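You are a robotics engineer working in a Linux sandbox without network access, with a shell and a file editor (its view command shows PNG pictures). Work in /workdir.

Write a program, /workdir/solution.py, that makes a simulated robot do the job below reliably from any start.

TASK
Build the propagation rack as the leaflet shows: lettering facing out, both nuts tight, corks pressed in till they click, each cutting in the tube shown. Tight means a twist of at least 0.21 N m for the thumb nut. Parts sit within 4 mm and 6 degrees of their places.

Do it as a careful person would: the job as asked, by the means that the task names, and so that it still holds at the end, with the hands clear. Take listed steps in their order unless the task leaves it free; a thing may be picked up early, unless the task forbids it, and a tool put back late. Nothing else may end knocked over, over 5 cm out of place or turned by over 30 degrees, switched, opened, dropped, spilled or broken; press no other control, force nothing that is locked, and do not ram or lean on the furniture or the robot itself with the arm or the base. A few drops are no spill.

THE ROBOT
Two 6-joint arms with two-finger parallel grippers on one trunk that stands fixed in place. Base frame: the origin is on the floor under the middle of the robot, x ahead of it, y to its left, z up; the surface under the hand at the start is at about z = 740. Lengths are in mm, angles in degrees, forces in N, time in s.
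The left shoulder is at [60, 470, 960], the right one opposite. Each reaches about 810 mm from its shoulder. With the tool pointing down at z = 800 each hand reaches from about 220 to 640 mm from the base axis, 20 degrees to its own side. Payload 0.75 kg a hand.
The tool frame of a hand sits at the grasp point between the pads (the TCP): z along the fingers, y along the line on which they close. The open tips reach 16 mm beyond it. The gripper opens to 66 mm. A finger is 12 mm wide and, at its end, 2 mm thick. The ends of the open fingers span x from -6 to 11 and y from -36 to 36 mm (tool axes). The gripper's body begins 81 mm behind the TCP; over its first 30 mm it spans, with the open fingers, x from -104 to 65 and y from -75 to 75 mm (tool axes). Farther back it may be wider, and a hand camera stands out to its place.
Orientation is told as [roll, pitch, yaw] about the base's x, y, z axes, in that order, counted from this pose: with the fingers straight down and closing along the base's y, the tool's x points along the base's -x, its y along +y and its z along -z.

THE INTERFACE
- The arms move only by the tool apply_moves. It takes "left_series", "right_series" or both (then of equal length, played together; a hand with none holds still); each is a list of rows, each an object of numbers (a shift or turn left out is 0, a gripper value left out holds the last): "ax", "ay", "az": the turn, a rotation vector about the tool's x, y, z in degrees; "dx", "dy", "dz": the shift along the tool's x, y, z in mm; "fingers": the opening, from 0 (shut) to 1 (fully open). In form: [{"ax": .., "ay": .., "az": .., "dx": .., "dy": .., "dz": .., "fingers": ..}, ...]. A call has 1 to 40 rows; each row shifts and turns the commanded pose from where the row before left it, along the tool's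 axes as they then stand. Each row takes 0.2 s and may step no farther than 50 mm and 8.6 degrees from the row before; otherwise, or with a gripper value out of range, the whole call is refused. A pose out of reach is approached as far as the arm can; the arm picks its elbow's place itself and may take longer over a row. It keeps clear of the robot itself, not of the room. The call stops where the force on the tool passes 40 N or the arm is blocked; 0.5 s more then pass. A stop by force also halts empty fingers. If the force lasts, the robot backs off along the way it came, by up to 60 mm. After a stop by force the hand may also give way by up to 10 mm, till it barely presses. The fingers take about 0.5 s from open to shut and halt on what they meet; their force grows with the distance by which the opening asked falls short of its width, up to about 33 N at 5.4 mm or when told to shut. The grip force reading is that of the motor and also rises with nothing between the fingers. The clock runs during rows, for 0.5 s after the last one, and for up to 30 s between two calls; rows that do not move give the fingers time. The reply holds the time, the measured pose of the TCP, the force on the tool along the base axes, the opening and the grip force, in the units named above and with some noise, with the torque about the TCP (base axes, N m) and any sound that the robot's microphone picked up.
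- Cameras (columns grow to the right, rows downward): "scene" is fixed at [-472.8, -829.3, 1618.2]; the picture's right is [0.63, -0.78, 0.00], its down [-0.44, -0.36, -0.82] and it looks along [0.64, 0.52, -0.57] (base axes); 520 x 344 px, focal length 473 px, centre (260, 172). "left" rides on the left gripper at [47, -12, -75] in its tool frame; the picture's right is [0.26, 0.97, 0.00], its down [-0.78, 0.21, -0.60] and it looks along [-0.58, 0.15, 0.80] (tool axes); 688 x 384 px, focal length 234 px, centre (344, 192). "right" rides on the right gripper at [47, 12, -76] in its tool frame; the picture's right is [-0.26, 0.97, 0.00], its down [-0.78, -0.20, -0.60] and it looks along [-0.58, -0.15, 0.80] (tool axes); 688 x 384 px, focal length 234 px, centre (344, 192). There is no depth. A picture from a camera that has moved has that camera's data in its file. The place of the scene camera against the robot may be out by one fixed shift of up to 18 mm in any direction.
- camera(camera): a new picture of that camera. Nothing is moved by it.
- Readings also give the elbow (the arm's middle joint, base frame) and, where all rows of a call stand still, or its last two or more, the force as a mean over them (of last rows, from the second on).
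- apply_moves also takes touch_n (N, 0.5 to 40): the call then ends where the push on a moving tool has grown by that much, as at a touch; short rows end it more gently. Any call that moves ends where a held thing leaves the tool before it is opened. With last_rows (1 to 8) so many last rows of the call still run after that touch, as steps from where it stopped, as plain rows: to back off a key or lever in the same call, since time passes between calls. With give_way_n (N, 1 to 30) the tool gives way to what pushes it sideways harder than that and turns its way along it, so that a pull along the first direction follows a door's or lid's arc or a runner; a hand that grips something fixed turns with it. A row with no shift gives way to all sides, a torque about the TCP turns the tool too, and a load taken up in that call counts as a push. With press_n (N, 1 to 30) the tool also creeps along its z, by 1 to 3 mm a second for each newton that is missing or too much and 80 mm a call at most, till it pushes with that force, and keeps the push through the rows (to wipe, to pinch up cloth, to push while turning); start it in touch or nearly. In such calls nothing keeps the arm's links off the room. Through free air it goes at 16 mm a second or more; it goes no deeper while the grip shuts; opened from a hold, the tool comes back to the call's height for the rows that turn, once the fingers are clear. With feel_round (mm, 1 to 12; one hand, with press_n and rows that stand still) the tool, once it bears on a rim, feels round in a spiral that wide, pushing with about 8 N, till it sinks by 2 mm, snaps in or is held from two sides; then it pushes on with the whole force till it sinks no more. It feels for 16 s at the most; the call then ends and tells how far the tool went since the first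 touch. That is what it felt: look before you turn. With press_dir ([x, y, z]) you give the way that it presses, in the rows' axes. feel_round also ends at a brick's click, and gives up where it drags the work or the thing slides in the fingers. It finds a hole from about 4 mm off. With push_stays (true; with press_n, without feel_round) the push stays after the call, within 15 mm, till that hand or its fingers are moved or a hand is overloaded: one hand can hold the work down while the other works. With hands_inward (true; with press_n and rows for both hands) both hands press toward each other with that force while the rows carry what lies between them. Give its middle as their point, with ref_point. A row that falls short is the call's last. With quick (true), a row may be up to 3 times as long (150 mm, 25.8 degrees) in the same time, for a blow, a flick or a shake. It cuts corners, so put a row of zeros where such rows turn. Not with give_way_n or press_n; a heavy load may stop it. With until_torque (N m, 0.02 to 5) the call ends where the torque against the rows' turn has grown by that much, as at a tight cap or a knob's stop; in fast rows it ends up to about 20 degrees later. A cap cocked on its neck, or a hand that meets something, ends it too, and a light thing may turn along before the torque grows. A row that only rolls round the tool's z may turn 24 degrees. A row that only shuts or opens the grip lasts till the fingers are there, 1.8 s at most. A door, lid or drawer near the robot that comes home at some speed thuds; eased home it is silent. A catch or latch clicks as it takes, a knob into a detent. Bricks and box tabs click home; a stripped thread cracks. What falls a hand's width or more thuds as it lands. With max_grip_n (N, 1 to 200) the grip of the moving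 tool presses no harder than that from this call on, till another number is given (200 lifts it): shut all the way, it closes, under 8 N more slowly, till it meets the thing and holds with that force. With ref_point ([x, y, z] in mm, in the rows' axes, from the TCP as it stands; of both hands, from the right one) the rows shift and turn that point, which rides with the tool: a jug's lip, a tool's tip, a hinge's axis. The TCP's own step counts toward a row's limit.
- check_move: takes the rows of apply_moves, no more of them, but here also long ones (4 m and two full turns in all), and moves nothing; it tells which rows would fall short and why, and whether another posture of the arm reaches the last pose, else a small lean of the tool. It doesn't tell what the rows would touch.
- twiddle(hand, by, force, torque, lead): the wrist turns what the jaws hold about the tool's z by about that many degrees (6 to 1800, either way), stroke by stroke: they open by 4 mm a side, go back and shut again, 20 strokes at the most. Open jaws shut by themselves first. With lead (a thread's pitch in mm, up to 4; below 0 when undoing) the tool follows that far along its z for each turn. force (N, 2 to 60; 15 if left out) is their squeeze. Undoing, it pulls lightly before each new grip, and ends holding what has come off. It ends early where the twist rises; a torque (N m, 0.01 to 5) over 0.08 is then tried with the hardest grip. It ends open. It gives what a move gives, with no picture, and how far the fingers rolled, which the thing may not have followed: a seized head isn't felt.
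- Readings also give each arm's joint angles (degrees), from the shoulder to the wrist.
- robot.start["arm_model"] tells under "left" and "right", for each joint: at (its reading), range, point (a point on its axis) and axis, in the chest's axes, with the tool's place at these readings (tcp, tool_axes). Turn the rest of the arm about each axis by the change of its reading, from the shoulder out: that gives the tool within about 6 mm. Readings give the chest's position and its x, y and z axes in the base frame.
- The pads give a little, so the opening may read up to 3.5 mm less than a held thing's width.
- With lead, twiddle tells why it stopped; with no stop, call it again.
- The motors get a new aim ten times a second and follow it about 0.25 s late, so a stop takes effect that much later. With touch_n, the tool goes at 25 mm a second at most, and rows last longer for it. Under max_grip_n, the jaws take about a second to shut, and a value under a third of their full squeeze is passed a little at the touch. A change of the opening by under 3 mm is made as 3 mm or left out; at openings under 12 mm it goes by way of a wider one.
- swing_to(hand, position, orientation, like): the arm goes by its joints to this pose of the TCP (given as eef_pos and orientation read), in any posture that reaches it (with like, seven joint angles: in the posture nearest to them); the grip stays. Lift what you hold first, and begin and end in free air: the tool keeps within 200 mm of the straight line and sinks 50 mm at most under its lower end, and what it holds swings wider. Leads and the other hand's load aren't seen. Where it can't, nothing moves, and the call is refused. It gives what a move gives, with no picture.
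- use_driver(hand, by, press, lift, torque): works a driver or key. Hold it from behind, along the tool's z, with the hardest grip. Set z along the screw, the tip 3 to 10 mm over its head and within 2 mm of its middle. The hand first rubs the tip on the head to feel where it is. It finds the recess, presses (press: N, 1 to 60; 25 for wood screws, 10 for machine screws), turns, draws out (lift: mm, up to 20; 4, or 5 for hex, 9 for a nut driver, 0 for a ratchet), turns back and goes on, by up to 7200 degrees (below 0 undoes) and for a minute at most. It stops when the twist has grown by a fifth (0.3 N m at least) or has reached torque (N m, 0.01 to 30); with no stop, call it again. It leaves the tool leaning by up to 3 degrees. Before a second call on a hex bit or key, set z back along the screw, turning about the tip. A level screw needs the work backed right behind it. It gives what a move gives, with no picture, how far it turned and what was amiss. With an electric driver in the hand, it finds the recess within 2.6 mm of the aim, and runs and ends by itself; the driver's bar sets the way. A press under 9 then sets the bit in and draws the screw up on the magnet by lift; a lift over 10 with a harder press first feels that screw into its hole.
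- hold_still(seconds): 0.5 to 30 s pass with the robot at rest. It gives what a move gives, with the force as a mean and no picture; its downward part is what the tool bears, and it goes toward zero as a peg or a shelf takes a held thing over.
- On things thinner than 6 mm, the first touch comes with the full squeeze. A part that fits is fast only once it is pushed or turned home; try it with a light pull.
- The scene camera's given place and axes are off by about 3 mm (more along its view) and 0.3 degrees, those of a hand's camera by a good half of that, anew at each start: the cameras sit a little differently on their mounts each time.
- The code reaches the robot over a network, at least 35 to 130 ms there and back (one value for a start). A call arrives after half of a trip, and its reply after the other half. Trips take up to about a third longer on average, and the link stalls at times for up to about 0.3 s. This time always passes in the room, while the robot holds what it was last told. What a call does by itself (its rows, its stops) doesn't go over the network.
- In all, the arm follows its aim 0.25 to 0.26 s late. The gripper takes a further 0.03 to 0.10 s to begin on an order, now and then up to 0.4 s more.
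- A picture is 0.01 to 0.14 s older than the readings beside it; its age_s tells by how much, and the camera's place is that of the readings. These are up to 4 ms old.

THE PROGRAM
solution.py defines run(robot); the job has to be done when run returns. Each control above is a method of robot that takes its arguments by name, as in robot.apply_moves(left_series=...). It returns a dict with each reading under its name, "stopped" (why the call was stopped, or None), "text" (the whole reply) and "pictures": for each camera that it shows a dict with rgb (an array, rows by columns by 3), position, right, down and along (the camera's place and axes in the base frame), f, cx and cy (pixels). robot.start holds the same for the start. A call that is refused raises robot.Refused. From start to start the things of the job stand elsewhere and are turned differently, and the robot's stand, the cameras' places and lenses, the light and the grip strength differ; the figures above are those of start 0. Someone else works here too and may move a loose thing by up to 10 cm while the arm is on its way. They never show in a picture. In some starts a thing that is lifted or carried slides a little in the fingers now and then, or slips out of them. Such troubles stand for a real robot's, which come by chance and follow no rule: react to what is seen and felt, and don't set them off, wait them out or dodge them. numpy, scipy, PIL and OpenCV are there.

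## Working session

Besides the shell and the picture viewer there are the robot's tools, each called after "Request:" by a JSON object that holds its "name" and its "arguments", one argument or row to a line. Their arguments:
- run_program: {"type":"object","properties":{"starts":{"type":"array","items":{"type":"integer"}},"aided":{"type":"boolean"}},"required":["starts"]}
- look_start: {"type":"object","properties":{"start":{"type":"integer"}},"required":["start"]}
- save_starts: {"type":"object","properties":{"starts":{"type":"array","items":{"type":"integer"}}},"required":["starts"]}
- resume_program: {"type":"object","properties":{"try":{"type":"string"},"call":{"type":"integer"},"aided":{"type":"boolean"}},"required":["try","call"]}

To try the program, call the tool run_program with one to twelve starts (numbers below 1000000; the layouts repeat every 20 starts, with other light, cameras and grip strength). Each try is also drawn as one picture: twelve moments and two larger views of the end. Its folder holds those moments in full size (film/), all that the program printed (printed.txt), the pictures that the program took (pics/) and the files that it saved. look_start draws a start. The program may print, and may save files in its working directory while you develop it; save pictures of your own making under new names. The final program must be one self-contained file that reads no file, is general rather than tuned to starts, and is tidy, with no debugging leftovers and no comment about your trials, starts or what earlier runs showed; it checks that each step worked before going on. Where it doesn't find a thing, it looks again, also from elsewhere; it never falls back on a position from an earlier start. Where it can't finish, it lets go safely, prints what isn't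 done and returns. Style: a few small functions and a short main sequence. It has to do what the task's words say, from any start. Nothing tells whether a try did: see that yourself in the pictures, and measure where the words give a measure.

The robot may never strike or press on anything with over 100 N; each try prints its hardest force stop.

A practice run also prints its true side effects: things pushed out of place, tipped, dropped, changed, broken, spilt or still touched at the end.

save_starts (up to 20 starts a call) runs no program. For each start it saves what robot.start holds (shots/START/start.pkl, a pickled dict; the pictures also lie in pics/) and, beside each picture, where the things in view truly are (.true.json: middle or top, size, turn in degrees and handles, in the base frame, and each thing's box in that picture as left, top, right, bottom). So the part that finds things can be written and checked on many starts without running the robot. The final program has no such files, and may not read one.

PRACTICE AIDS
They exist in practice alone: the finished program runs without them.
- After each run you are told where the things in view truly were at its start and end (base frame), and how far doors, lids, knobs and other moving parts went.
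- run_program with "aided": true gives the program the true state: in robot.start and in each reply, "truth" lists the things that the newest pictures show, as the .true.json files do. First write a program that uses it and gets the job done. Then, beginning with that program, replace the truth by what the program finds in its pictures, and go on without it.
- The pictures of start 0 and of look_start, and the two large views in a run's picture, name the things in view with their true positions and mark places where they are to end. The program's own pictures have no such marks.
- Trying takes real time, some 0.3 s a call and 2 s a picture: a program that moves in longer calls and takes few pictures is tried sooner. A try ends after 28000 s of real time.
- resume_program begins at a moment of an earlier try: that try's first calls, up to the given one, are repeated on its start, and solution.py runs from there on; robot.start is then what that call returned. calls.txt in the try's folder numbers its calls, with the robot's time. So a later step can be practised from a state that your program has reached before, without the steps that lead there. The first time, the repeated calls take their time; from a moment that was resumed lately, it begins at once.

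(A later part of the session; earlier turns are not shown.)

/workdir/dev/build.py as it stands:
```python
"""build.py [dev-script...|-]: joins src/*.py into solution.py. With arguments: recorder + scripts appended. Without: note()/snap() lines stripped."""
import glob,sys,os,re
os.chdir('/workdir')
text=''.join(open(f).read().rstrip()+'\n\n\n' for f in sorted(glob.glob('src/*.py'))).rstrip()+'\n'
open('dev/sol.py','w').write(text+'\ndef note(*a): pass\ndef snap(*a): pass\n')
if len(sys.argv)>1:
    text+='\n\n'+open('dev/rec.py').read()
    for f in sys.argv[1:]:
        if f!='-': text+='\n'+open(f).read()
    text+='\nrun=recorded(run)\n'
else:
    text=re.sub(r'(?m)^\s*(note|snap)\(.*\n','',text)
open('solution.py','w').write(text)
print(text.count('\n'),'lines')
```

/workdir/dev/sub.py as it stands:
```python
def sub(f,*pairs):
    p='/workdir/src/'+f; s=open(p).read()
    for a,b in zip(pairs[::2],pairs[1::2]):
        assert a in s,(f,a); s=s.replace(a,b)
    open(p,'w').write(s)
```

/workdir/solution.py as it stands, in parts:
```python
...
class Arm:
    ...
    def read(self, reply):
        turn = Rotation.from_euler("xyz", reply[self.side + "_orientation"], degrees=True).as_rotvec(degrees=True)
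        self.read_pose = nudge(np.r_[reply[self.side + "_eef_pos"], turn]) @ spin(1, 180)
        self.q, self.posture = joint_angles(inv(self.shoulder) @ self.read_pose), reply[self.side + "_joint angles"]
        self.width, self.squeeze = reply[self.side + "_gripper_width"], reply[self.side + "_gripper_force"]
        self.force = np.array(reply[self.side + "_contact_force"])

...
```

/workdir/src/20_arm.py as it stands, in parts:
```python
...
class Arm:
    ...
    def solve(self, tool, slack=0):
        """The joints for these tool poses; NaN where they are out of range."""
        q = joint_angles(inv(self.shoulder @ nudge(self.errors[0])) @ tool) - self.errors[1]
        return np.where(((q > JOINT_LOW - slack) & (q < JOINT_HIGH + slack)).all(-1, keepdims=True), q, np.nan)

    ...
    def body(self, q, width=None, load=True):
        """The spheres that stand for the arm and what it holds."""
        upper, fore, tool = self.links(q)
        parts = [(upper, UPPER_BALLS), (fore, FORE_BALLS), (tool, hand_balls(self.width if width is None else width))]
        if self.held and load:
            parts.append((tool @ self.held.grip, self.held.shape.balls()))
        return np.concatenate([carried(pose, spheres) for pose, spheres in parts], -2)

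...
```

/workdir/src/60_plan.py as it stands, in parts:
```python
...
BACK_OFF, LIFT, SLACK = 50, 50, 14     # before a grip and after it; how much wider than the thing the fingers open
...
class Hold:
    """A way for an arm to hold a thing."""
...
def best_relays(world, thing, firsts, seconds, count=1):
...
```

```bash
cd /workdir; cat src/60_plan.py
```

```text
# ---------------------------------------------------------------- choosing grips

BACK_OFF, LIFT, SLACK = 50, 50, 14     # before a grip and after it; how much wider than the thing the fingers open


class Grips:
    """The ways to hold a shape: the tool's pose in its frame, the width between the pads, and a cost."""

    def __init__(self, shape, turns, force):
        self.shape, self.turns, self.force = shape, spin(2, np.array(turns)), force
        self.poses, self.widths, self.costs = np.zeros((0, 4, 4)), np.zeros(0), np.zeros(0)

    def add(self, at, width, cost, depths, leans=range(-90, 91, 15), sides=(0, 180), lean_cost=0.5):
        """Grips on the point `at`: the pads close along y of that frame, the fingers lean from its -z."""
        for side, lean, depth in itertools.product(sides, leans, depths):
            pose = at @ spin(2, side) @ spin(1, 180 - lean) @ shift(-2, 0, -depth)
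            spheres = carried(pose, np.vstack([hand_balls(width + 4), hand_balls(width + SLACK)]))
            if (distances(self.shape.solids, spheres[:, :3]).min(1) > spheres[:, 3] - 0.5).all():
                self.poses, self.widths = np.concatenate([self.poses, [pose]]), np.r_[self.widths, width]
                self.costs = np.r_[self.costs, cost + lean_cost * (lean / 45) ** 2 + 0.12 * (depth - depths[0])]
        return self


ROUND, ALL_ROUND = range(0, 360, 15), range(-180, 180, 15)
GRIPS = {grips.shape: grips for grips in (
    Grips(PLATE, [0], 200).add(shift(0, 0, 32), 5, 0, [7])
    .add(shift(-27, 0, 31), 5, .5, [7]).add(shift(27, 0, 31), 5, .5, [7])
    .add(shift(-25, 0, 21) @ spin(0, 90), 42, 2, [11, 14], ALL_ROUND, lean_cost=0)
    .add(shift(25, 0, 21) @ spin(0, 90), 42, 2, [11, 14], ALL_ROUND, lean_cost=0),
    Grips(UPRIGHT, [0, 180], 200).add(shift(z=48), 44, 0, [6, 11], range(-120, 121, 15), [0])
    .add(shift(z=48), 16, .2, [6], sides=[90]).add(shift(z=14), 44, 1, [6, 11], ALL_ROUND, [0], 0)
    .add(shift(z=12), 16, 1, [6], ALL_ROUND, [90], 0),
    Grips(RAIL, [0, 180], 200).add(shift(z=7), 44, 0, [11, 12.5, 14], range(-60, 61, 10), [0], 1),
    Grips(NUT, ROUND, 200).add(shift(z=11.5), 30, 0, [9, 11, 13], range(-90, 91, 10), [0], 2)
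    .add(shift(z=3.5), 15, 2, [13.5], range(105, 256, 15), [0], 0),
    Grips(STOPPER, ROUND, 20).add(shift(z=6), 30, 0, [9, 12], sides=[0], lean_cost=1)
    .add(shift(z=-5), 19, 2, [13], range(105, 256, 15), [0], 0),
    Grips(TUBE, ROUND, 20).add(shift(z=101), 25, 0, [9], sides=[0])
    .add(shift(z=55), 25, 1, [5], range(-120, 121, 15), [0], 0),
    Grips(CUTTING, [0], 8).add(shift(z=156), 6.4, 0, [8, 12, 14.5], range(-105, 106, 15), range(0, 360, 10), 0.3)
    .add(shift(z=105), 6.4, 1, [8, 12, 14.5], range(-135, 136, 15), ROUND, 0)
    .add(shift(z=55), 6.4, 1.5, [8, 14.5], range(-135, 136, 15), ROUND, 0))}


def rate(arm, tools, widths, lift, things):
    """What it costs to come to these tool poses with open fingers, to shut them and to rise again."""
    ways = np.array([tools, shift(z=5) @ tools, tools @ shift(z=-18), tools @ shift(z=-BACK_OFF),
                     shift(z=lift / 2) @ tools, shift(z=lift) @ tools])
    q = arm.solve(ways)
    cost = strain(q).max(0) + (tilt(tools @ spin(0, 180)) / 90) ** 2 * 0.5
    for width in np.unique(widths):
        some = np.isfinite(cost) & (widths == width)
        for way, (least, weight) in enumerate([(-1, 1), (1, 4), (2, 3), (7, 2), (2, 2), (6, 2)]):
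            if some.any():
                gap = gaps(arm.body(q[way, some], min(width + SLACK * (way > 0), OPENING), load=False), things)
                tightness = 1 / np.maximum(gap, 1) if way else ramp(gap, 1, -1)
                cost[some] += np.where(gap > least, weight * tightness, np.inf)
                some &= np.isfinite(cost)
    return cost


def rate_grips(world, arm, thing, pose, lift):
    """For each grip on a thing at this pose: its cost, and the pose turned as suits that grip best."""
    grips = GRIPS[thing.shape]
    poses = pose @ grips.turns
    tools = (poses[:, None] @ grips.poses).reshape(-1, 4, 4)
    cost = rate(arm, tools, np.tile(grips.widths, len(poses)), lift, world.but(thing)).reshape(len(poses), -1)
    return cost.min(0), poses[cost.argmin(0)]


RESTS = {NUT: [shift(z=0)], STOPPER: [shift(z=10.3)], RAIL: [shift()],
         UPRIGHT: [shift(z=8) @ spin(1, 90) @ shift(z=-30), shift(z=15)]}     # how a thing may be put down on the table


def front_of(world):
    """Nearer to the robot than this, a thing that slips may fall off the table."""
    return max(world.rack[0].pose[0, 3] - 190, 240)


def stopovers(shape, in_air, count, front):
    """Random poses that both arms may reach, in the air or on the table."""
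    poses = spin(2, RANDOM.uniform(0, 360, count))
    if not in_air:
        poses = poses @ RANDOM.choice(RESTS[shape], count) @ RANDOM.choice(GRIPS[shape].turns, count)
        poses[:, :3, 3] += RANDOM.uniform([front, -220, TABLE], [520, 220, TABLE], (count, 3))
        return poses
    if shape is not TUBE:
        leans = np.degrees(np.arccos(RANDOM.uniform(-1, 1, count)))
        poses = poses @ spin(0, leans) @ spin(2, RANDOM.uniform(0, 360, count))
    poses[:, :3, 3] = RANDOM.uniform([front + 20, -90, 860], [front + 180, 90, 1000], (count, 3))
    return poses @ shift(*-shape.skin.mean(0))


class Hold:
    """A way for an arm to hold a thing."""

    def __init__(self, arm, tool, width, cost):
        self.arm, self.tool, self.width, self.cost = arm, tool, width, cost      # the tool's pose in the thing's frame


def holds_at(world, thing, pose, lift):
    """The best Hold for each arm and grip, or None, on a thing at this pose."""
    grips, holds = GRIPS[thing.shape], []
    for arm in world.arms:
        costs, poses = rate_grips(world, arm, thing, pose, lift)
        holds += [Hold(arm, inv(pose) @ turned @ tool, width, cost + own / 2) if np.isfinite(cost) else None
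                  for cost, turned, tool, width, own in zip(costs, poses, grips.poses, grips.widths, grips.costs)]
    return holds


def cost_to_take(world, thing, pose):
    return min([hold.cost for hold in holds_at(world, thing, pose, LIFT) if hold], default=np.inf)


def drawn(holds, count, turns):
    """Random picks of these holds, the cheaper ones more often, each turned at random about the thing's axis."""
    chance = np.exp(-np.array([hold.cost for hold in holds]) / 2)
    return [Hold(hold.arm, turn @ hold.tool, hold.width, hold.cost)
            for hold, turn in zip(RANDOM.choice(holds, count, p=chance / chance.sum()), RANDOM.choice(turns, count))]


def crowding(bodies):
    """What it costs that two hands come so near in a handover; each body is given at its grip and drawn back."""
    gap = min(ball_gaps(bodies[0], bodies[1][0]).min(), ball_gaps(bodies[1], bodies[0][0]).min())
    return 25 / gap if gap > 9 else np.inf


def relays(world, thing, firsts, seconds, in_air):
    """Stopovers where the thing can change from one of the first holds to one of the second, the best first:
    the cost, the first hold, the thing's pose there and the second hold."""
    things, back = world.but(thing), np.array([shift(z=-z) for z in (0, 20, BACK_OFF)])
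    pairs = list(zip(drawn(firsts, 700, [shift()]), drawn(seconds, 700, GRIPS[thing.shape].turns)))
    costs = np.array([first.cost + second.cost for first, second in pairs])
    if in_air:
        costs += [crowding([carried(hold.tool @ back, hand_balls(hold.width + SLACK)) for hold in pair])
                  for pair in pairs]
    if np.isinf(costs).all():
        return
    picks = RANDOM.choice(np.flatnonzero(np.isfinite(costs)), 25000)
    poses = stopovers(thing.shape, in_air, len(picks), front_of(world))
    costs = costs[picks] + 2 * ramp(poses[:, 0, 3] - front_of(world), 90, 0)
    tools = poses @ np.array([[hold.tool for hold in side] for side in zip(*pairs)])[:, picks]
    widths = np.array([[hold.width for hold in side] for side in zip(*pairs)])[:, picks]
    rough = costs + sum(strain(hold.arm.solve(tool)) for hold, tool in zip(pairs[0], tools))
    rough[put(tools, HAND_BALLS[:, :3])[..., 2].min((0, 2)) < TABLE + 22] = np.inf
    top = np.argsort(rough)[:min(500, np.isfinite(rough).sum())]
    if not len(top):
        return
    room = [gaps(carried(shift(z=up) @ poses[top], thing.shape.balls()), things) for up in (10, 40)]
    cost = costs[top] + np.where((room[0] > (29 if in_air else 9)) & (room[1] > 20), 0, np.inf)
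    for hold, tool, width in zip(pairs[0], tools, widths):
        cost += rate(hold.arm, tool[top], width[top], 0 if in_air else LIFT, things)
    for total, i in sorted(zip(cost, top))[:min(150, np.isfinite(cost).sum())]:
        pair = pairs[picks[i]]
        bodies = [hold.arm.body(hold.arm.solve(poses[i] @ hold.tool @ back), hold.width + SLACK, False) for hold in pair]
        if not in_air or np.isfinite(crowding(bodies)):
            yield total, pair[0], poses[i], pair[1]


def best_relays(world, thing, firsts, seconds, count=1):
    ways = []
    for giver, taker, in_air in itertools.product(world.arms, world.arms, (False, True)):
        sides = [[hold for hold in holds if hold and hold.arm is arm]
                 for arm, holds in ((giver, firsts), (taker, seconds))]
        if all(sides) and (giver is not taker if in_air else thing.shape in RESTS):
            ways += itertools.islice(relays(world, thing, *sides, in_air), count)
    return sorted(ways, key=lambda way: way[0])


def middle_holds(world, thing, lasts):
    """Holds from which the thing can be changed to one of the last ones."""
    grips = GRIPS[thing.shape]
    holds = [Hold(arm, tool, width, 0) for arm in world.arms for tool, width in zip(grips.poses, grips.widths)]
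    return [Hold(hold.arm, hold.tool, hold.width, cost) for cost, hold, _, _ in best_relays(world, thing, holds, lasts, 150)]


def goal_for_hold(world, thing, goal, lift):
    """The goal, turned as suits the hand that holds the thing, and the cost of that."""
    poses = goal @ GRIPS[thing.shape].turns
    cost = rate(thing.arm, poses @ inv(thing.grip), np.full(len(poses), thing.width), lift, world.but(thing))
    return poses[cost.argmin()], cost.min()


def plan(world, thing, goal, lift):
    """How to get a thing to its goal: the first hold and, if it has to change, the stopover and second hold."""
    if thing.arm:
        firsts = [Hold(thing.arm, inv(thing.grip), thing.width, 0)]
        cost, first = goal_for_hold(world, thing, goal, lift)[1] / 4, firsts[0]
    if not thing.arm or cost > 6:
        lasts = holds_at(world, thing, goal, lift)
    if not thing.arm:
        firsts = holds_at(world, thing, thing.pose, LIFT)
        cost, first = min(((a.cost + b.cost, a) for a, b in zip(firsts, lasts) if a and b),
                          key=lambda way: way[0], default=(np.inf, None))
    ways = best_relays(world, thing, firsts, lasts) if cost > 6 else []
    if cost == np.inf and not ways:
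        ways = best_relays(world, thing, firsts, middle_holds(world, thing, lasts))
        note("  two relays")
    note("  plan", thing.name, cost, ways[0][0] if ways else np.inf)
    if ways and ways[0][0] + 1 < cost:
        return ways[0][1:]
    if cost == np.inf:
        raise Trouble("no grip brings the %s to its place" % thing.name)
    return first, None, None
```

```bash
cd /workdir/dev; cat > /tmp/e1.py <<'EOF'
from sub import sub
sub('60_plan.py',
'''        bodies = [hold.arm.body(hold.arm.solve(poses[i] @ hold.tool @ back), hold.width + SLACK, False) for hold in pair]
''',
'''        bodies = [hold.arm.body(hold.arm.solve(poses[i] @ hold.tool @ back), hold.width + SLACK, load=False)
                  for hold in pair]
''',
'''    return [Hold(hold.arm, hold.tool, hold.width, cost) for cost, hold, _, _ in best_relays(world, thing, holds, lasts, 150)]
''',
'''    ways = best_relays(world, thing, holds, lasts, 150)
    return [Hold(hold.arm, hold.tool, hold.width, cost) for cost, hold, _, _ in ways]
''')
EOF
PYTHONPATH=.:$PYTHONPATH python3 /tmp/e1.py; cd ..; cat src/00_head.py src/20_arm.py src/45_world.py
```

```text
"""Builds the propagation rack with two arms and their hand cameras.

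The arms are first calibrated from a round of pictures.  Every part has a small 3D model that is
fitted to the edges in the pictures: before it is picked, in the hand, and again where it ends.
Lengths are in mm, angles in degrees, and a pose is a 4x4 matrix in the robot's base frame.
"""
import itertools

import cv2
import numpy as np
from numpy.linalg import inv, norm
from scipy import ndimage
from scipy.optimize import linear_sum_assignment
from scipy.spatial import ConvexHull
from scipy.spatial.distance import cdist
from scipy.spatial.transform import Rotation

TABLE = 740.0
X, Z = np.eye(3)[[0, 2]]
RANDOM = np.random.default_rng(0)


class Trouble(Exception):
    """A step did not work."""


class Hopeless(Exception):
    """There is no use in trying again."""


# ---------------------------------------------------------------- poses

def shift(x=0.0, y=0.0, z=0.0):
    pose = np.eye(4)
    pose[:3, 3] = x, y, z
    return pose


def spin(axis, angle):
    """Turns about axis 0, 1 or 2, one for each angle given."""
    angle = np.radians(angle)
    pose = np.tile(np.eye(4), np.shape(angle) + (1, 1))
    i, j = (axis + 1) % 3, (axis + 2) % 3
    pose[..., i, i] = pose[..., j, j] = np.cos(angle)
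    pose[..., j, i], pose[..., i, j] = np.sin(angle), -np.sin(angle)
    return pose


def nudge(step):
    """The pose made of a shift (step[:3]) and a rotation vector (step[3:])."""
    pose = shift(*step[:3])
    pose[:3, :3] = cv2.Rodrigues(np.radians(np.asarray(step[3:], float)))[0]
    return pose


def step_between(a, b):
    """The shift and rotation vector, in the axes of a, that lead from a to b."""
    change = inv(a) @ b
    return np.r_[change[:3, 3], Rotation.from_matrix(change[:3, :3]).as_rotvec(degrees=True)]


def adjoint(pose):
    """The matrix that turns a small step in this frame into the same motion as seen from outside it."""
    turn = pose[:3, :3]
    return np.block([[turn, np.radians(np.cross(pose[:3, 3], turn.T)).T], [0 * turn, turn]])


def put(pose, points):
    """Points given in a frame, as seen from outside it."""
    return np.asarray(points, float) @ np.swapaxes(pose[..., :3, :3], -1, -2) + (
        pose[:3, 3] if pose.ndim == 2 else pose[..., None, :3, 3])


def unit(vectors):
    return vectors / np.maximum(norm(vectors, axis=-1, keepdims=True), 1e-9)


def frame(origin, z_axis, x_hint=X):
    """The pose at origin with this z axis and its x axis as near to x_hint as can be."""
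    z = unit(np.asarray(z_axis, float))
    y = unit(np.cross(z, np.asarray(x_hint) + [1e-4, 2e-4, 3e-4]))
    pose = shift(*origin)
    pose[:3, :3] = np.c_[np.cross(y, z), y, z]
    return pose


def tilt(pose):
    """How far the z axis leans from straight up."""
    return np.degrees(np.arccos(np.clip(pose[..., 2, 2], -1, 1)))


def heading(vector):
    return np.degrees(np.arctan2(vector[..., 1], vector[..., 0]))


def pointing(at, yaw=0.0, lean=0.0, roll=0.0):
    """A tool pose: the fingers point down and lean by `lean` toward the heading `yaw`."""
    return shift(*at) @ spin(2, yaw) @ spin(1, 180 - lean) @ spin(0, roll)


# ---------------------------------------------------------------- the arms

UPPER_ARM, FOREARM, HAND_LENGTH = np.array([59.55, 0, 300]), 300.0, 199.7
JOINT_LOW = np.array([-170, -95, 30, -168, 10, -170])     # the elbow and the wrist stay bent
JOINT_HIGH = np.array([170, 68, 165, 168, 122, 170])
UPPER_BALLS = np.vstack([balls((0, 0, 0, 70), (0, 0, 300, 42), 6), [[60, 0, 300, 42]]])
FORE_BALLS = balls((0, 0, 60, 34), (0, 0, 270, 38), 6)
OPENING, CAMERA_PLACE = 66.0, (47.2, -12.5, -75.4)     # the left camera; the right one mirrors it


def link_poses(q):
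    """Upper arm, forearm and tool, seen from the shoulder."""
    upper = spin(2, q[..., 0]) @ spin(1, q[..., 1])
    fore = upper @ shift(*UPPER_ARM) @ spin(1, q[..., 2])
    wrist = fore @ shift(z=FOREARM) @ spin(2, q[..., 3]) @ spin(1, q[..., 4])
    return upper, fore, wrist @ shift(z=HAND_LENGTH) @ spin(2, q[..., 5])


def joint_angles(tool):
    """The joints that give this tool pose, seen from the shoulder; NaN if it is too far."""
    wrist = tool[..., :3, 3] - HAND_LENGTH * tool[..., :3, 2]
    upper, crank = norm(UPPER_ARM), np.arctan2(UPPER_ARM[0], UPPER_ARM[2])
    cos = ((wrist ** 2).sum(-1) - upper ** 2 - FOREARM ** 2) / (2 * upper * FOREARM)
    bend = np.arccos(np.where(abs(cos) <= 1, cos, np.nan))
    shoulder = (np.arctan2(norm(wrist[..., :2], axis=-1), wrist[..., 2]) - crank
                - np.arctan2(FOREARM * np.sin(bend), upper + FOREARM * cos))
    waist, shoulder, elbow = heading(wrist), np.degrees(shoulder), np.degrees(bend + crank)
    rest = spin(1, -shoulder - elbow) @ spin(2, -waist) @ tool
    return np.stack([waist, shoulder, elbow, heading(rest[..., :3, 2]), tilt(rest),
                     heading(rest[..., 2, :2] * [-1, 1])], -1)


def lead(q, way):
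    """How far the joints' aims must lead, against gravity and friction, when they turn that way."""
    reach = norm(put(link_poses(q)[1], [0, 0, FOREARM])[:2]) / 600
    fore, roll, bend = np.radians([q[1] + q[2], q[3], q[4]])
    sag = [0, -1.51 * reach, -.47, .6 * np.sin(fore) * np.sin(bend) * np.sin(roll),
           -.31 * (np.cos(fore) * np.sin(bend) + np.sin(fore) * np.cos(bend) * np.cos(roll)), 0]
    return sag + np.tanh(way / 0.25) * [.26, .87 * reach, .32, .08, .08, .2]


class Arm:
    """One arm.  Joint angles are as read; poses are true ones, by the calibration in `errors`."""

    def __init__(self, robot, side):
        self.robot, self.side = robot, side
        self.shoulder = shift(*robot.start["chest position"]) @ shift(*robot.start["arm_model"][side]["point"][1])
        self.errors = np.zeros((3, 6))    # of the shoulder's pose, the joints and the camera's pose
        self.read(robot.start)
        self.aim = self.read_pose
        picture = robot.start["pictures"][side]
        self.mount = inv(self.read_pose) @ frame(picture["position"], picture["along"], picture["right"])
        self.mount[:3, 3] = np.multiply(CAMERA_PLACE, [1, np.sign(self.shoulder[1, 3]), 1])
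        self.other = self.held = None
        self.clicks = 0

    def read(self, reply):
        turn = Rotation.from_euler("xyz", reply[self.side + "_orientation"], degrees=True).as_rotvec(degrees=True)
        self.read_pose = nudge(np.r_[reply[self.side + "_eef_pos"], turn]) @ spin(1, 180)
        self.q, self.posture = joint_angles(inv(self.shoulder) @ self.read_pose), reply[self.side + "_joint angles"]
        self.width, self.squeeze = reply[self.side + "_gripper_width"], reply[self.side + "_gripper_force"]
        self.force = np.array(reply[self.side + "_contact_force"])

    def order(self, control, **options):
        """Calls one of the robot's controls and keeps both arms' readings up to date."""
        reply = getattr(self.robot, control)(**options)
        self.read(reply)
        self.other.read(reply)
        self.clicks += any(sound in str(reply.get("heard")) for sound in ("snap", "click"))
        return reply

    def links(self, q):
        return [self.shoulder @ nudge(self.errors[0]) @ link for link in link_poses(q + self.errors[1])]

    def tool(self, q=None):
        return self.links(self.q if q is None else q)[2]

    def camera(self, q):
        return self.tool(q) @ self.mount @ nudge(self.errors[2])

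    def solve(self, tool, slack=0):
        """The joints for these tool poses; NaN where they are out of range."""
        q = joint_angles(inv(self.shoulder @ nudge(self.errors[0])) @ tool) - self.errors[1]
        return np.where(((q > JOINT_LOW - slack) & (q < JOINT_HIGH + slack)).all(-1, keepdims=True), q, np.nan)

    def reach(self, tool):
        q = self.solve(tool, 8)
        if np.isnan(q).any():
            raise Trouble("the %s arm cannot reach there" % self.side)
        return q

    def body(self, q, width=None, load=True):
        """The spheres that stand for the arm and what it holds."""
        upper, fore, tool = self.links(q)
        parts = [(upper, UPPER_BALLS), (fore, FORE_BALLS), (tool, hand_balls(self.width if width is None else width))]
        if self.held and load:
            parts.append((tool @ self.held.grip, self.held.shape.balls()))
        return np.concatenate([carried(pose, spheres) for pose, spheres in parts], -2)

    def rows_along(self, path):
        """The rows that lead the aim through these postures; a step that is too long for one row is split."""
        rows = []
        for goal in self.shoulder @ link_poses(np.array(path))[2]:
            whole = step_between(self.aim, goal)
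            for parts in range(int(max(norm(whole[:3]) / 49, norm(whole[3:]) / 8.5)) + 1, 0, -1):
                step = step_between(self.aim, goal) / parts
                rows.append(dict(zip(("dx", "dy", "dz", "ax", "ay", "az"), step.tolist())))
                self.aim = self.aim @ nudge(step)
        return rows

    def ease_to(self, aim):
        start = joint_angles(inv(self.shoulder) @ self.aim)
        self.move(self.rows_along(np.linspace(start, aim, int(abs(aim - start).max() * 1.3) + 4)[1:]) + [{}])

    def send(self, rows, **options):
        """Plays the rows; gives the last reply.  A row that falls short counts as a stop."""
        for first in range(0, len(rows), 40):
            reply = self.order("apply_moves", **{self.side + "_series": rows[first:first + 40]}, **options)
            reply["stopped"] = reply["stopped"] or next((reply[key] for key in reply if "out of reach" in key), None)
            if reply["stopped"]:
                self.aim = self.read_pose
                break
        return reply

    def move(self, rows):
        reply = self.send(rows)
        if reply["stopped"]:
            raise Trouble("the %s arm was stopped: %s" % (self.side, reply["stopped"]))
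        return reply

    def settle(self, goal):
        """Makes a small move with an aim that is given outright, since rows let the aim drift."""
        aim = goal + lead(goal, goal - self.q)
        pose = self.shoulder @ link_poses(aim)[2]
        angles = Rotation.from_matrix((pose @ spin(1, 180))[:3, :3]).as_euler("xyz", degrees=True)
        try:
            reply = self.order("swing_to", hand=self.side, position=pose[:3, 3].tolist(), orientation=angles.tolist(),
                               like=list(self.posture))
        except self.robot.Refused:
            return self.ease_to(aim)
        self.aim = self.read_pose if reply["stopped"] else pose

    def travel(self, *goals, pace=1.0):
        """Goes straight by the joints from goal to goal, starting and ending gently."""
        rows = []
        for before, goal in zip((self.q,) + goals, goals):
            start, end = joint_angles(inv(self.shoulder) @ self.aim), goal + lead(goal, goal - before)
            for count in itertools.count(2):
                share = np.linspace(0, 1, count + 1)
                path = start + np.outer((share + (1 - np.cos(np.pi * share)) / 2) / 2, end - start)
                poses = link_poses(path)[2]
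                steps = inv(poses[:-1]) @ poses[1:]
                turns = Rotation.from_matrix(steps[:, :3, :3]).magnitude()
                if norm(steps[:, :3, 3], axis=1).max() < 48 * pace and np.degrees(turns.max()) < 8.3 * pace:
                    break
            rows += self.rows_along(path[1:]) + [{}]
        self.move(rows + [{}])

    def glide(self, goal, stride=6.0):
        """Moves the tool along a straight line, as far as the arm can follow it."""
        step = step_between(self.tool(), goal)
        count = int(max(norm(step[:3]) / stride, norm(step[3:]) / 4)) + 1
        tools = self.tool() @ np.array([nudge(step * share) for share in np.linspace(0, 1, count + 1)[1:]])
        path = self.solve(tools, 7)
        path = path[np.logical_and.accumulate(np.isfinite(path[:, 0]))]
        if len(path):
            aims = [q + lead(q, (q - before) * count) for before, q in zip([self.q, *path], path)]
            self.move(self.rows_along(aims) + [{}])

    def open_to(self, width):
        self.send([{"fingers": min(width / OPENING, 1.0)}, {}])

    def shut(self, force):
        self.send([{"fingers": 0.0}, {}, {}], max_grip_n=force)


class Approach:
    """Brings a tool to its goal along a line, step by step.  The large joints never turn back, since
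    their friction would throw the tool aside: the wrist brings a point of the tool back to the line."""

    def __init__(self, arm, goal, line, point=(0, 0, 0), breadth=15.0):
        self.arm, self.goal, self.line, self.point, self.breadth = arm, goal, line, point, breadth
        self.fix = np.zeros(6)      # a step about the wrist that makes up for what has been seen to go amiss
        arm.settle(arm.reach(shift(*-self.left() * line) @ goal))
        note("    settled", self.left(), step_between(shift(*-self.left() * line) @ goal, arm.tool()))

    def left(self):
        return (put(self.goal, self.point) - put(self.arm.tool(), self.point)) @ self.line

    def aim_for(self, tool, source):
        """The joints' aims that bring the tool to this pose, coming along the line from near the source."""
        wrist = shift(*put(tool, [0, 0, -HAND_LENGTH]))
        fix = wrist @ nudge(self.fix) @ inv(wrist)
        q = self.arm.reach(fix @ tool)
        return q + lead(q, q - self.arm.reach(shift(*-12 * self.line) @ fix @ source))

    def step(self, left, gain=0.5, in_touch=False, wander=0.0):
        """Goes to this distance from the goal and learns from where the tool ends."""
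        arm, line, tool = self.arm, self.line, shift(*-left * self.line) @ self.goal
        arm.ease_to(self.aim_for(tool, tool))
        miss = put(arm.tool(), self.point) - put(tool, self.point)
        twist = np.radians(tool[:3, :3] @ step_between(tool, arm.tool())[3:]) @ line
        across, lever = np.eye(3) - np.outer(line, line), tool[:3, :3] @ np.add(self.point, [0, 0, HAND_LENGTH])
        effect = np.vstack([across @ np.cross(np.eye(3), lever).T, self.breadth * line, 30 * across])
        wanted = np.r_[RANDOM.normal(0, wander, 4) - np.r_[across @ miss, self.breadth * twist], 0, 0, 0]
        turn = np.linalg.lstsq(effect, wanted, rcond=None)[0]
        sunk = (np.cross(turn, lever) + miss * (not in_touch)) @ line
        self.fix += gain * np.r_[-sunk * line, np.degrees(turn)]
        note("    stop", left, miss, np.degrees(twist))

    def push(self, force, until=lambda: False):
        """Leans on what the tool touches, harder and harder up to this force, and eases off again."""
        arm, start = self.arm, self.left()
        touch = self.aim_for(*[shift(*-start * self.line) @ self.goal] * 2)
        for depth in np.arange(4, 4 * force, 3.5):
            self.step(start - depth, 0.6, True)
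            note("   push", depth, arm.force, self.left())
            if until() or -arm.force @ self.line > force or norm(arm.force) > 36 or self.left() < start - 8:
                break
        arm.ease_to(touch)

    def through(self, *stops):
        """Goes from stop to stop, unless something is in the way; tells whether it got there."""
        for left in stops:
            self.step(left)
            if self.left() > left + 8:
                return False
        return True
# ---------------------------------------------------------------- moving clear of things

BERTH = 22     # the arms keep this much farther from each other than from things


class World:
    """The arms and all that is known of the things on the table."""

    def __init__(self, robot):
        self.robot = robot
        self.arms = left, right = Arm(robot, "left"), Arm(robot, "right")
        left.other, right.other = right, left
        self.things = [Thing("platform", PLATFORM, shift())]
        self.rack = []     # the base and all that is on it

    def add(self, name, shape, pose=None):
        self.things.append(Thing(name, shape, pose))
        return self.things[-1]

    def of(self, shape):
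        return [thing for thing in self.things if thing.shape is shape]

    def clicks(self):
        return sum(arm.clicks for arm in self.arms)

    def but(self, *left_out):
        """The things whose places are known, but for these."""
        return [thing for thing in self.things if thing not in left_out and thing.pose is not None]


def gaps(spheres, things):
    """The least gap from each set of spheres to the table and to those of the things that no hand holds."""
    centres, radii = spheres[..., :3].reshape(-1, 3), spheres[..., 3].ravel()
    gap = np.minimum(centres[:, 2] - TABLE - radii, 30)
    for thing in things:
        if not thing.arm:
            skin, local = thing.shape.skin, put(inv(thing.pose), centres)
            near = np.maximum(skin.min(0) - local, local - skin.max(0)).max(1) - radii < gap
            gap[near] = np.minimum(gap[near], distances(thing.shape.solids, local[near]).min(1) - radii[near])
    return gap.reshape(spheres.shape[:-1]).min(-1)


def room_for(arm, q, things):
    """How much room the arm and its load have in these postures: to the things, and to the other arm's berth."""
    body = arm.body(q)
    return np.stack([gaps(body, things), ball_gaps(body, arm.other.body(arm.other.q)) - BERTH], -1)


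def strain(q):
    """Grows where an arm is stretched out or near a joint's end; infinite where it cannot go."""
    near = np.minimum(q - JOINT_LOW, JOINT_HIGH - q) / [10, 8, 14, 15, 14, 15]
    return np.nan_to_num(np.exp(-near).sum(-1) + np.abs(q[..., 3]) / 300, nan=np.inf)


def route(arm, goal, things):
    """Postures that lead to the goal with room to spare; none if there is no way."""
    ends, carries_tube = np.array([arm.q, goal]), bool(arm.held) and arm.held.shape is TUBE
    tools, end_room = arm.tool(ends), room_for(arm, ends, things)

    def clear(a, b):
        path = np.linspace(a, b, int(abs(b - a) @ [.7, .7, .5, .25, .25, .15]) + 3)
        poses = arm.tool(path)
        if carries_tube and tilt(poses @ arm.held.grip).max() > 25:
            return False
        away = cdist(poses[:, :3, 3], tools[:, :3, 3])[..., None]
        return (room_for(arm, path, things) > np.minimum((end_room - 1 + growth * away).min(1), margin)).all()

    def legs(a, b):
        """The postures that lead from a to b, if they are clear; a tube is set upright again and again."""
        stops = list(np.linspace(a, b, 2 + carries_tube * int(abs(b - a).max() / 55 + 0.55)))
        for i in range(1, len(stops) - 1):
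            top = arm.tool(stops[i]) @ arm.held.grip @ shift(z=100)
            stops[i] = arm.solve(frame(top[:3, 3], Z, top[:3, 0]) @ shift(z=-100) @ inv(arm.held.grip))
        return stops if np.isfinite(stops).all() and all(map(clear, stops, stops[1:])) else []

    def near(end):
        ways = RANDOM.normal([-20, 0, 100], [50, 50, 70], (30, 3)) * RANDOM.uniform(0.3, 1.3, (30, 1))
        vias = arm.solve(np.array([shift(*way) @ tools[end] @ shift(z=-RANDOM.uniform(0, 60)) for way in ways]))
        return [ends[end]] + [via for via in vias[np.isfinite(vias[:, 0])][:14] if clear(ends[end], via)]

    if (end_room[1] <= [0, 3 - BERTH if arm.other.held else 0]).any():     # hands come close only to pass a thing on
        return []
    for margin, growth in ((24, .2), (14, .08), (6, 0), (6, 0)):
        if way := legs(*ends):
            return way[1:]
        paths = [np.array([ends[0], a, b, goal]) for a, b in itertools.product(near(0), near(1))]
        for path in sorted(paths, key=lambda path: norm(np.diff(path, axis=0), axis=1).sum())[:90]:
            if way := legs(path[1], path[2]):
                return [q for before, q in zip([ends[0], *way], [*way, goal]) if (q != before).any()]
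    return []


def go(world, arm, tool, may_ask=True):
    """Moves an arm round all things; it may ask the other arm to make room."""
    goal = arm.reach(tool)
    if abs(goal - arm.q).max() > 1.5:
        way = route(arm, goal, world.but())
        if not way and not arm.other.held and may_ask:
            park(world, arm.other, False)
            way = route(arm, goal, world.but())
        if not way:
            raise Trouble("the %s arm finds no clear way" % arm.side)
        arm.travel(*way, pace=0.6 if arm.held else 0.9)


def park(world, arm, may_ask=True):
    go(world, arm, pointing((280, np.sign(arm.shoulder[1, 3]) * 430, 1070)), may_ask)


def view(world, arm, points, eyes=(), avoid=None, distance=185, flattest=100):
    """Takes a picture of these points, if it can, from another direction than from these eyes."""
    if arm.width < OPENING - 2:
        arm.open_to(OPENING)
    middle, count = points.mean(0), 4000
    tools = (shift(*middle) @ spin(2, RANDOM.uniform(0, 360, count)) @ spin(1, 180 - RANDOM.uniform(0, flattest, count))
             @ spin(2, RANDOM.uniform(0, 360, count)))
    far = RANDOM.choice([.9, 1, 1.1, 1.2, 1.35, 1.5, 1.8, 2.3], count) * distance
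    tools[:, :3, 3] -= np.einsum("nij,nj->ni", tools[:, :3, :3], arm.mount[:3, 3] + np.outer(far, [-.33, 0, .94]))
    q, places = arm.solve(tools), (tools @ arm.mount)[:, :3, 3]
    cost = strain(q) + norm(np.nan_to_num(q - arm.q), axis=1) / 300 + far / distance
    for eye in eyes:
        cost += 2.5 * np.maximum(unit(places - middle) @ unit(eye - middle) - 0.3, 0) ** 2
    blockers = placed(hand_solids(arm.other.width), arm.other.tool()) + [
        solid for thing in world.but() if not thing.arm and thing.shape is not TUBE
        and distances(thing.shape.solids, put(inv(thing.pose), points)).min() > 1
        for solid in placed(thing.shape.solids, thing.pose)]
    best = np.argsort(cost)[:min(250, np.isfinite(cost).sum())]
    if len(best):
        room = room_for(arm, q[best], world.but() + [Thing("far side", FAR_SIDE, shift())])
        best = best[(room > [24, 15]).all(1) & (avoid is None or ball_gaps(arm.body(q[best]), avoid) > BERTH + 6)]
    for i in sorted(best[:40], key=lambda i: cost[i] + 4 * hidden(blockers, places[i], points).mean())[:4]:
        way = route(arm, q[i], world.but())
        if way:
            arm.travel(*way, pace=0.9)
            return [Shot(arm)]
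    return []
```

```bash
cd /workdir; cat src/70_handle.py src/80_build.py src/90_main.py
```

```text
# ---------------------------------------------------------------- taking and putting

class Lost(Trouble):
    """A thing is not where it was thought to be."""

    def __init__(self, thing):
        super().__init__("the %s is not where it was" % thing.name)
        self.thing = thing


def confirm(world, thing, shots):
    """Corrects a thing's pose from new pictures, of which the last one has to show it."""
    expected, tries = thing.pose, []
    plumb = [(squared(expected, thing.shape), 0.8)] if thing.shape in (NUT, STOPPER) and 2 < tilt(expected) < 20 else []
    for thing.pose, loose in plumb + [(expected, 0.8), (expected, 2.0)]:
        match = fit_together(world, shots[-1].arm, [([thing], *play_of(thing.shape, thing.pose, loose))], shots)[0]
        tries.append((min(match, evidence(world, thing, shots[-1:]) + 0.1), thing.pose))
        if tries[-1][0] > CLEARLY:
            break
    match, thing.pose = max(tries, key=lambda found: found[0])
    if match < 0:
        snap("lost_" + thing.name, shots, world.but(), thing.points().mean(0), 70)
        thing.pose = expected
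        raise Lost(thing)


def holding(arm, width):
    return max(width - 5, 1.2) < arm.width < width + 3 and arm.squeeze > 2


def check_hold(thing):
    if not holding(thing.arm, thing.width):
        raise Lost(thing)


def take(world, thing, hold):
    """Takes a thing from where it rests, or from the other hand."""
    arm, giver = hold.arm, thing.arm
    if not giver:
        park(world, arm.other)
    ready = hold.tool @ shift(z=-BACK_OFF)
    shots = view(world, arm, thing.points(), [(thing.pose @ ready @ arm.mount)[:3, 3]])
    if giver:
        see_in_hand(world, thing, [Shot(giver), *shots])
    arm.open_to(hold.width + SLACK)
    go(world, arm, thing.pose @ ready)
    shots.append(Shot(arm))
    confirm(world, thing, shots)
    tool = thing.pose @ hold.tool
    note("take", thing.name, arm.side, "lean", tilt(tool @ spin(0, 180)), "width", hold.width)
    snap("take_" + thing.name, shots, world.but(), put(tool, [0, 0, 10]), 45)
    Approach(arm, tool, tool[:3, 2]).through(32, 20, 10, 4, 0)
    arm.shut(GRIPS[thing.shape].force)
    miss = step_between(tool, arm.tool())
    note("  shut", miss, arm.width)
    if not holding(arm, hold.width):
        back_off(arm, hold.width)
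        raise Lost(thing)
    if giver:
        let_go(thing)
    thing.arm, thing.width, thing.grip, arm.held = arm, hold.width, shift(-miss[0], 0, -miss[2]) @ inv(hold.tool), thing
    if giver:
        park(world, giver)
    else:
        arm.glide(shift(z=LIFT) @ arm.tool(), 5)
    check_hold(thing)


def back_off(arm, width):
    arm.open_to(width + SLACK)
    arm.glide(arm.tool() @ shift(z=-BACK_OFF))


def let_go(thing, rest=None):
    arm, thing.rest = thing.arm, thing.pose if rest is None else rest
    thing.arm = arm.held = None
    back_off(arm, thing.width)


def see_in_hand(world, thing, shots, plays=()):
    """Measures how the thing sits between the fingers, along with these plays; gives their matches."""
    check_hold(thing)
    pads = thing.arm.tool() @ shift(2, 0, 8)
    plays = [*plays, ([thing], pads, [1.5, 1, 1.5, .7, 2, .7])]
    matches = fit_together(world, thing.arm, plays, shots)
    for pose in pads @ spin(1, np.array([0, 18, -18, 36, -36, 54, -54])) @ inv(pads) @ thing.pose:
        slid = Fit(thing.shape, pose, shots, [4, 1, 4, 1, 8, 1], world.but(thing), pads)
        note("  slid?", slid.step, slid.match)
        if slid.match - ENOUGH[thing.shape] > max(matches[-1] + 0.05, 0):
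            thing.pose = slid.pose
            matches = fit_together(world, thing.arm, plays, shots)
        if matches[-1] > (CLEARLY / 3 if thing.shape is CUTTING else -0.1):
            break
    return matches


def put_down(world, thing, pose):
    arm = thing.arm
    park(world, arm.other)
    go(world, arm, shift(z=30) @ pose @ inv(thing.grip))
    see_in_hand(world, thing, [Shot(arm)])
    Approach(arm, pose @ inv(thing.grip), -Z).through(16, 8, 3, -2)
    note("  down", step_between(pose, thing.pose))
    let_go(thing)


def lay_aside(world, thing):
    """Puts a thing down on a free spot of the table, as flat as it can; a tube stays upright."""
    count, tips = 3000, put(inv(thing.grip), [0, 0, 19])
    poses = stopovers(thing.shape, True, count, front_of(world) + 40)
    poses[:, 1, 3] += RANDOM.uniform(-330, 330, count)
    poses[:, 2, 3] += TABLE + 1 - put(poses, np.vstack([thing.shape.skin, tips]))[..., 2].min(1)
    cost = rate(thing.arm, poses @ inv(thing.grip), np.full(count, thing.width), LIFT, world.but(thing))
    room = gaps(carried(shift(z=12) @ poses, thing.shape.balls()), world.but(thing))
    put_down(world, thing, poses[(cost + put(poses, thing.shape.skin)[..., 2].mean(1) + 99 * (room < 10)).argmin()])


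def rakes(world, cutting):
    """The ways to draw a lying cutting sideways: their cost, the arm, the tool's path and where the cutting ends."""
    things, stem = world.but(cutting), frame([*put(cutting.pose, [0, 0, 100])[:2], TABLE], Z, cutting.pose[:3, 2])
    for behind, length in itertools.product(stem @ spin(2, np.array([90, -90])), (50, 75, 100)):
        moves = np.array([shift(*-part * behind[:3, 0]) for part in np.linspace(-12, length, 9)])
        ends = moves[2:] @ cutting.pose
        if ends[-1, 0, 3] > front_of(world) and gaps(carried(shift(z=5) @ ends, CUTTING.balls()), things).min() > 0:
            cost = cost_to_take(world, cutting, ends[-1])
            for arm, lean in itertools.product(world.arms, (0, 25, 35, 42)):
                tools = moves @ behind @ shift(5) @ spin(1, 180 - lean * np.linspace(1, 0.5, 9)) @ shift(-7, 0, -17)
                yield cost + rate(arm, shift(z=2) @ tools, np.full(9, 36), LIFT, things).max() / 4, arm, tools, ends[-1]


def rake(world, cutting):
    """Draws a lying cutting to where it is easier to get at, with the fingertips set down behind its stem."""
    now = cost_to_take(world, cutting, cutting.pose)
    cost, arm, tools, end = min(rakes(world, cutting) if now > 4 else (), key=lambda way: way[0], default=[np.inf] * 4)
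    note("  rake", now, cost)
    if cost < now:
        park(world, arm.other)
        arm.open_to(36 + SLACK)
        go(world, arm, shift(z=40) @ tools[0])
        confirm(world, cutting, [Shot(arm)])
        way = Approach(arm, tools[0], -Z, (7, 0, 17))
        way.through(25, 12, 5, 0, -3)
        arm.move(arm.rows_along([way.aim_for(*shift(z=-3) @ pair) for pair in zip(tools[1:], tools)]) + [{}])
        note("  raked", step_between(tools[-1], arm.tool()), arm.force)
        arm.glide(shift(z=LIFT) @ arm.tool())
        cutting.pose = end
        raise Lost(cutting)


def fetch(world, thing, goal, lift):
    """Gets the thing into a hand that can bring it to the goal."""
    if thing.shape is CUTTING and not thing.arm and thing.points()[:, 2].mean() < TABLE + 14:
        rake(world, thing)
    for _ in range(4):
        first, stop, second = plan(world, thing, goal, lift)
        if not thing.arm:
            take(world, thing, first)
        if second is None:
            return
        if put(stop, thing.shape.skin)[:, 2].min() < TABLE + 5:
            put_down(world, thing, stop)
        else:
            go(world, thing.arm, stop @ first.tool)
            check_hold(thing)
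            take(world, thing, second)
    raise Trouble("no grip brings the %s to its place" % thing.name)
# ---------------------------------------------------------------- putting the parts in their places

ABOVE = 20     # a part is lined up this far above its hole


class Seat:
    """The place of a part: its hosts, its offset on the first of them, and how far above that it enters holes."""

    def __init__(self, part, base, hosts, offset, entries):
        self.part, self.base, self.hosts, self.offset, self.entries = part, base, hosts, offset, entries
        self.clicks = self.doubts = 0

    def goal(self):
        if self.part.shape is RAIL:
            a, b = [put(upright.pose, [0, 0, 60]) for upright in self.hosts]
            return frame((a + b) / 2, Z, b - a)
        return frame(put(self.hosts[0].pose, self.offset), Z, self.base.pose[:3, 0])

    def plays(self, rack, loose=1.0):
        """What may have moved since it was last seen: the rack as a whole, and a host on it."""
        rail = [part for part in rack if part.shape is RAIL]
        return [(rack, rack[0].pose, [1.5, 1.5, 1, .15, .15, .5])] + [
            ([host], host.pose, loose * np.array([.5, .5, .3, .4, .4, .5 * (host.shape is UPRIGHT) + .1]))
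            for host in rail + self.hosts if host is not rack[0]]

    def miss(self):
        """How the part's pose differs from the goal."""
        steps = [step_between(goal, self.part.pose) for goal in self.goal() @ GRIPS[self.part.shape].turns]
        return min(steps, key=lambda step: abs(step[5]))

    def filled(self):
        """Whether the part is in its place; a nut moves down its stud, and a cutting leans in its tube."""
        limits = {NUT: (6, 6, 10, 10, 10, 180), CUTTING: (18, 18, 8, 11, 11, 40), TUBE: (4, 4, 4, 5, 5, 180),
                  STOPPER: (4, 4, 4, 8, 8, 180)}.get(self.part.shape, (3.5, 3.5, 3.5, 5, 5, 5))
        return self.part.pose is not None and (abs(self.miss()) < limits).all()


def see_on_rack(world, seat, arm, shots, fast=False):
    """Corrects the poses of the rack and of a part on it; a part that is fast to the rack need not show itself."""
    part, loose = seat.part, 0.3 if fast else 1
    own = ((part.pose @ shift(z=118), [.7, .7, 1, 2.5, 2.5, 3]) if part.shape is CUTTING
           else (part.pose, [.5 * loose, .5 * loose, .7, .5 * loose, .5 * loose, .5]))
    matches = fit_together(world, arm, seat.plays(world.rack, loose) + [([part], *own)], shots)
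    note("  on rack", part.name, seat.miss())
    if (max(matches) if fast else matches[-1]) < 0 or not seat.filled():
        snap("amiss_" + part.name, shots, world.but(), part.points().mean(0), 60)
        raise Lost(part)


def line_up(world, seat):
    """Holds the part over its place and measures both with both cameras; gives the goal."""
    part, arm, height = seat.part, seat.part.arm, seat.entries[0] + ABOVE
    goal = goal_for_hold(world, part, seat.goal(), height)[0]
    turn, tip = inv(seat.goal()) @ goal, part.shape.skin[:, 2].min()
    tool = goal @ inv(part.grip)
    way = np.array([shift(z=height) @ tool, shift(z=height / 2) @ tool, tool, tool @ shift(z=-BACK_OFF)])
    path = np.vstack(arm.body(arm.reach(way), OPENING))
    go(world, arm, way[0])
    shots = [Shot(arm)]
    for _ in range(2):
        for x in STUDS if part.shape is RAIL else (0, 0):
            points = put(goal, np.vstack([ring(10, tip + height + up, 6, x) for up in (-ABOVE, 5)]))
            shots += view(world, arm.other, points, [shot.eye for shot in shots], path)
        matches = see_in_hand(world, part, shots, seat.plays(world.rack))
        if evidence(world, part, shots[1:]) > (CLEARLY if part.shape is CUTTING else 0):
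            break
    if max(matches[:-1]) < CLEARLY / 2 - 0.08 * seat.doubts:
        seat.doubts += 1
        raise Lost(world.rack[0])
    snap("up_" + part.name, shots, world.but(), points.mean(0), 40)
    return seat.goal() @ turn


def grope(way, depth, patience):
    """Goes down to this distance from the goal with a light touch, feeling about where the part catches."""
    lowest, stalls = way.left(), 0
    while lowest > depth and stalls < (patience if lowest > 2.5 else 2):
        way.step(lowest - 4 - stalls / 2, 0.5 if stalls else 0.25, True, 0.2 * stalls)
        lowest, stalls = (way.left(), 0) if way.left() < lowest - 1.2 else (lowest, stalls + 1)
    note("  worked", way.left(), stalls)
    return way.left()


def has_entered(world, seat):
    """Whether the pictures show the tip of a long part in its hole: it may have swung aside in the fingers."""
    part = seat.part
    shots = [Shot(part.arm), Shot(part.arm.other)]
    matches = see_in_hand(world, part, shots, seat.plays(world.rack))
    snap("in_" + part.name, shots, world.but(), part.pose[:3, 3], 45)
    note("  entered", seat.miss(), matches[-1])
    return matches[-1] > -0.05 and norm(seat.miss()[:2]) < 8


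def insert(world, seat, goal):
    """Lowers the part into its holes; tells whether it got down."""
    part = seat.part
    tip, breadth = put(part.grip, [0, 0, part.shape.skin[:, 2].min()]), max(np.ptp(part.shape.skin[:, 0]) / 2, 15)
    way = Approach(part.arm, goal @ inv(part.grip), -Z, tip, breadth)
    for entry in seat.entries:
        if not way.through(*np.arange(way.left() - 12, entry + 26, -12), *np.add(entry, [19, 13, 8, 5, 2.5])):
            return False
        if entry > 30 and not (grope(way, entry - 11, 14) < entry - 9 and has_entered(world, seat)):
            return False
    if part.shape is NUT:
        return start_thread(world, way, part)
    return grope(way, -1, 14) < (10 if part.shape is TUBE else min(entry - 4, 4.5))     # a tube slides home by itself


def install(world, seat):
    """Fetches the part, puts it in its place and looks whether it stays there."""
    part, height = seat.part, seat.entries[0] + ABOVE
    fetch(world, part, seat.goal(), height)
    arm, seat.clicks = part.arm, world.clicks()
    goal = line_up(world, seat)
    if not insert(world, seat, goal):
        snap("stuck_" + part.name, [Shot(arm.other), Shot(arm)], world.but(), put(goal, [0, 0, seat.entries[0]]), 45)
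        arm.glide(shift(z=height - (part.pose - goal)[2, 3]) @ arm.tool(), 5)
        raise Trouble("the %s does not go in" % part.name)
    world.rack.append(part)
    let_go(part, seat.goal() @ spin(2, heading(inv(seat.goal())[:3, :3] @ part.pose[:3, 0])))
    shots = [Shot(arm.other), Shot(arm)]
    see_on_rack(world, seat, arm, shots)
    snap("seated_" + part.name, shots, world.but(), put(part.pose, [0, 0, part.shape.skin[:, 2].min() + seat.entries[0]]), 45)
# ---------------------------------------------------------------- the job

PARTS = [("base", BASE, 1), ("parts tray", PARTS_TRAY, 1), ("plant tray", PLANT_TRAY, 1), ("name plate", PLATE, 1),
         ("upright", UPRIGHT, 2), ("rail", RAIL, 1), ("thumb nut", NUT, 2), ("tube", TUBE, 4), ("cork", STOPPER, 4),
         *[(name, CUTTING, 1) for name in LEAVES]]


def survey(world):
    """Calibrates the arms and finds every thing."""
    shots = look_round(world)
    world.add("leaflet", LEAFLET, leaflet_pose(calibrate(world.arms, shots)))
    for name, shape, count in PARTS:
        for _ in range(count):
            world.add(name, shape)
    world.rack = world.of(BASE)
    found = find_missing(world, shots)
    level(world, shots)
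    find_all(world, found)
    note("FOUND", "".join("\n   %s %s %.0f %.2f" % (t.name, t.points().mean(0).round(), tilt(t.pose), t.margin) for t in world.things[2:]))


def steps_of_leaflet(world):
    """All seats, in the leaflet's order.  Within a step, the arm that brings the parts begins at its far end."""
    base, plate, rail = world.of(BASE) + world.of(PLATE) + world.of(RAIL)
    way = -1 if base.pose[1, 0] > 0 else 1      # through the base's holes from the robot's left to its right
    uprights, nuts, tubes, corks = [sorted(world.of(shape), key=lambda part: -part.pose[1, 3])
                                    for shape in (UPRIGHT, NUT, TUBE, STOPPER)]
    return ([Seat(plate, base, [base], (0, -36, -16), [16])]
            + [Seat(upright, base, [base], (x, 12, 0), [15]) for upright, x in zip(uprights, STUDS[::way])][::-1]
            + [Seat(rail, base, uprights, None, [22])]
            + [Seat(nut, base, [upright], (0, 0, 78), [4]) for nut, upright in zip(nuts, uprights)]
            + [Seat(tube, base, [base], (x, 12, -15), [87, 15]) for tube, x in zip(tubes, SOCKETS[::way])]
            + [Seat(cork, base, [tube], (0, 0, 111), [10.3]) for cork, tube in zip(corks, tubes)][::-1]
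            + [Seat(cutting, base, [cork], (0, 0, -106), [118, 7])
               for cutting, cork in zip(world.of(CUTTING)[::way], corks)])


def next_seat(world, to_do):
    """Within a step the order is free: a part that is hard to get at waits till the others have made room."""
    step, costs = [seat for seat in to_do if seat.part.shape is to_do[0].part.shape], []
    for seat in step:
        costs.append(cost_to_take(world, seat.part, seat.part.pose))
        if costs[-1] < 4:
            break
    return step[np.argmin(costs)]


def get_clear(world):
    """After trouble: notes what has fallen from a hand, and draws both hands back from whatever they are near."""
    fallen = []
    for arm in world.arms:
        thing = arm.held
        if thing and not holding(arm, thing.width):
            thing.rest, thing.arm, arm.held = shift(z=TABLE - thing.points()[:, 2].min()) @ thing.pose, None, None
            fallen.append(thing)
        arm.settle(arm.q)
        if (room_for(arm, arm.q, world.but(*fallen)) < [15 if arm.held else 4, 4 - BERTH]).any():
            if not arm.held:
                arm.open_to(arm.width + SLACK / 2)
            arm.glide((shift(z=30) @ arm.tool() if arm.held else arm.tool() @ shift(z=-30)), 4)
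    return fallen


def recover(world, seat, trouble):
    """Finds again what was moved or dropped."""
    lost = get_clear(world)
    if isinstance(trouble, Lost) and not trouble.thing.arm:
        lost.append(trouble.thing)
    for thing in set(lost):
        if thing.pose is not None:
            look_closer(world, thing)
    find_all(world, [])
    if seat.part in world.rack and not seat.filled():
        world.rack.remove(seat.part)


def build(world, seat):
    """Does one step, and tries again after trouble."""
    trouble = None
    for _ in range(12):
        try:
            if trouble:
                recover(world, seat, trouble)
            if seat.part not in world.rack:
                install(world, seat)
            if seat.part.shape is NUT:
                tighten(world, seat)
            if seat.part.shape is STOPPER and world.clicks() == seat.clicks:
                press_home(world, seat)
            return
        except (Trouble, world.robot.Refused, LookupError, ValueError) as error:
            trouble = error
            note("TROUBLE", seat.part.name, trouble, "" if isinstance(error, Trouble) else traceback.format_exc())
    raise trouble


def clear_hands(world):
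    """Lays down what a hand still holds and parks both arms."""
    get_clear(world)
    for arm in world.arms:
        if arm.held:
            lay_aside(world, arm.held)
    for arm in world.arms:
        park(world, arm)


def run(robot):
    world, to_do = World(robot), None
    try:
        survey(world)
        to_do = steps_of_leaflet(world)
        while to_do:
            seat = next_seat(world, to_do)
            note("STEP", seat.part.name, keep(world, to_do))
            build(world, seat)
            to_do.remove(seat)
    except Exception as trouble:
        note(traceback.format_exc())
        left = ", ".join(seat.part.name for seat in to_do) if to_do else "all steps"
        print("Stopped, as %s. Not done: %s." % (trouble, left))
    try:
        clear_hands(world)
    except Exception as trouble:
        note(traceback.format_exc())
        print("The hands are not clear: %s." % trouble)
```

```bash
cd /workdir; cp -r src keep/src_044; python3 dev/build.py -; wc -l solution.py; python3 -c "import ast;ast.parse(open('solution.py').read())"
```

```text
2200 lines
2200 solution.py
```

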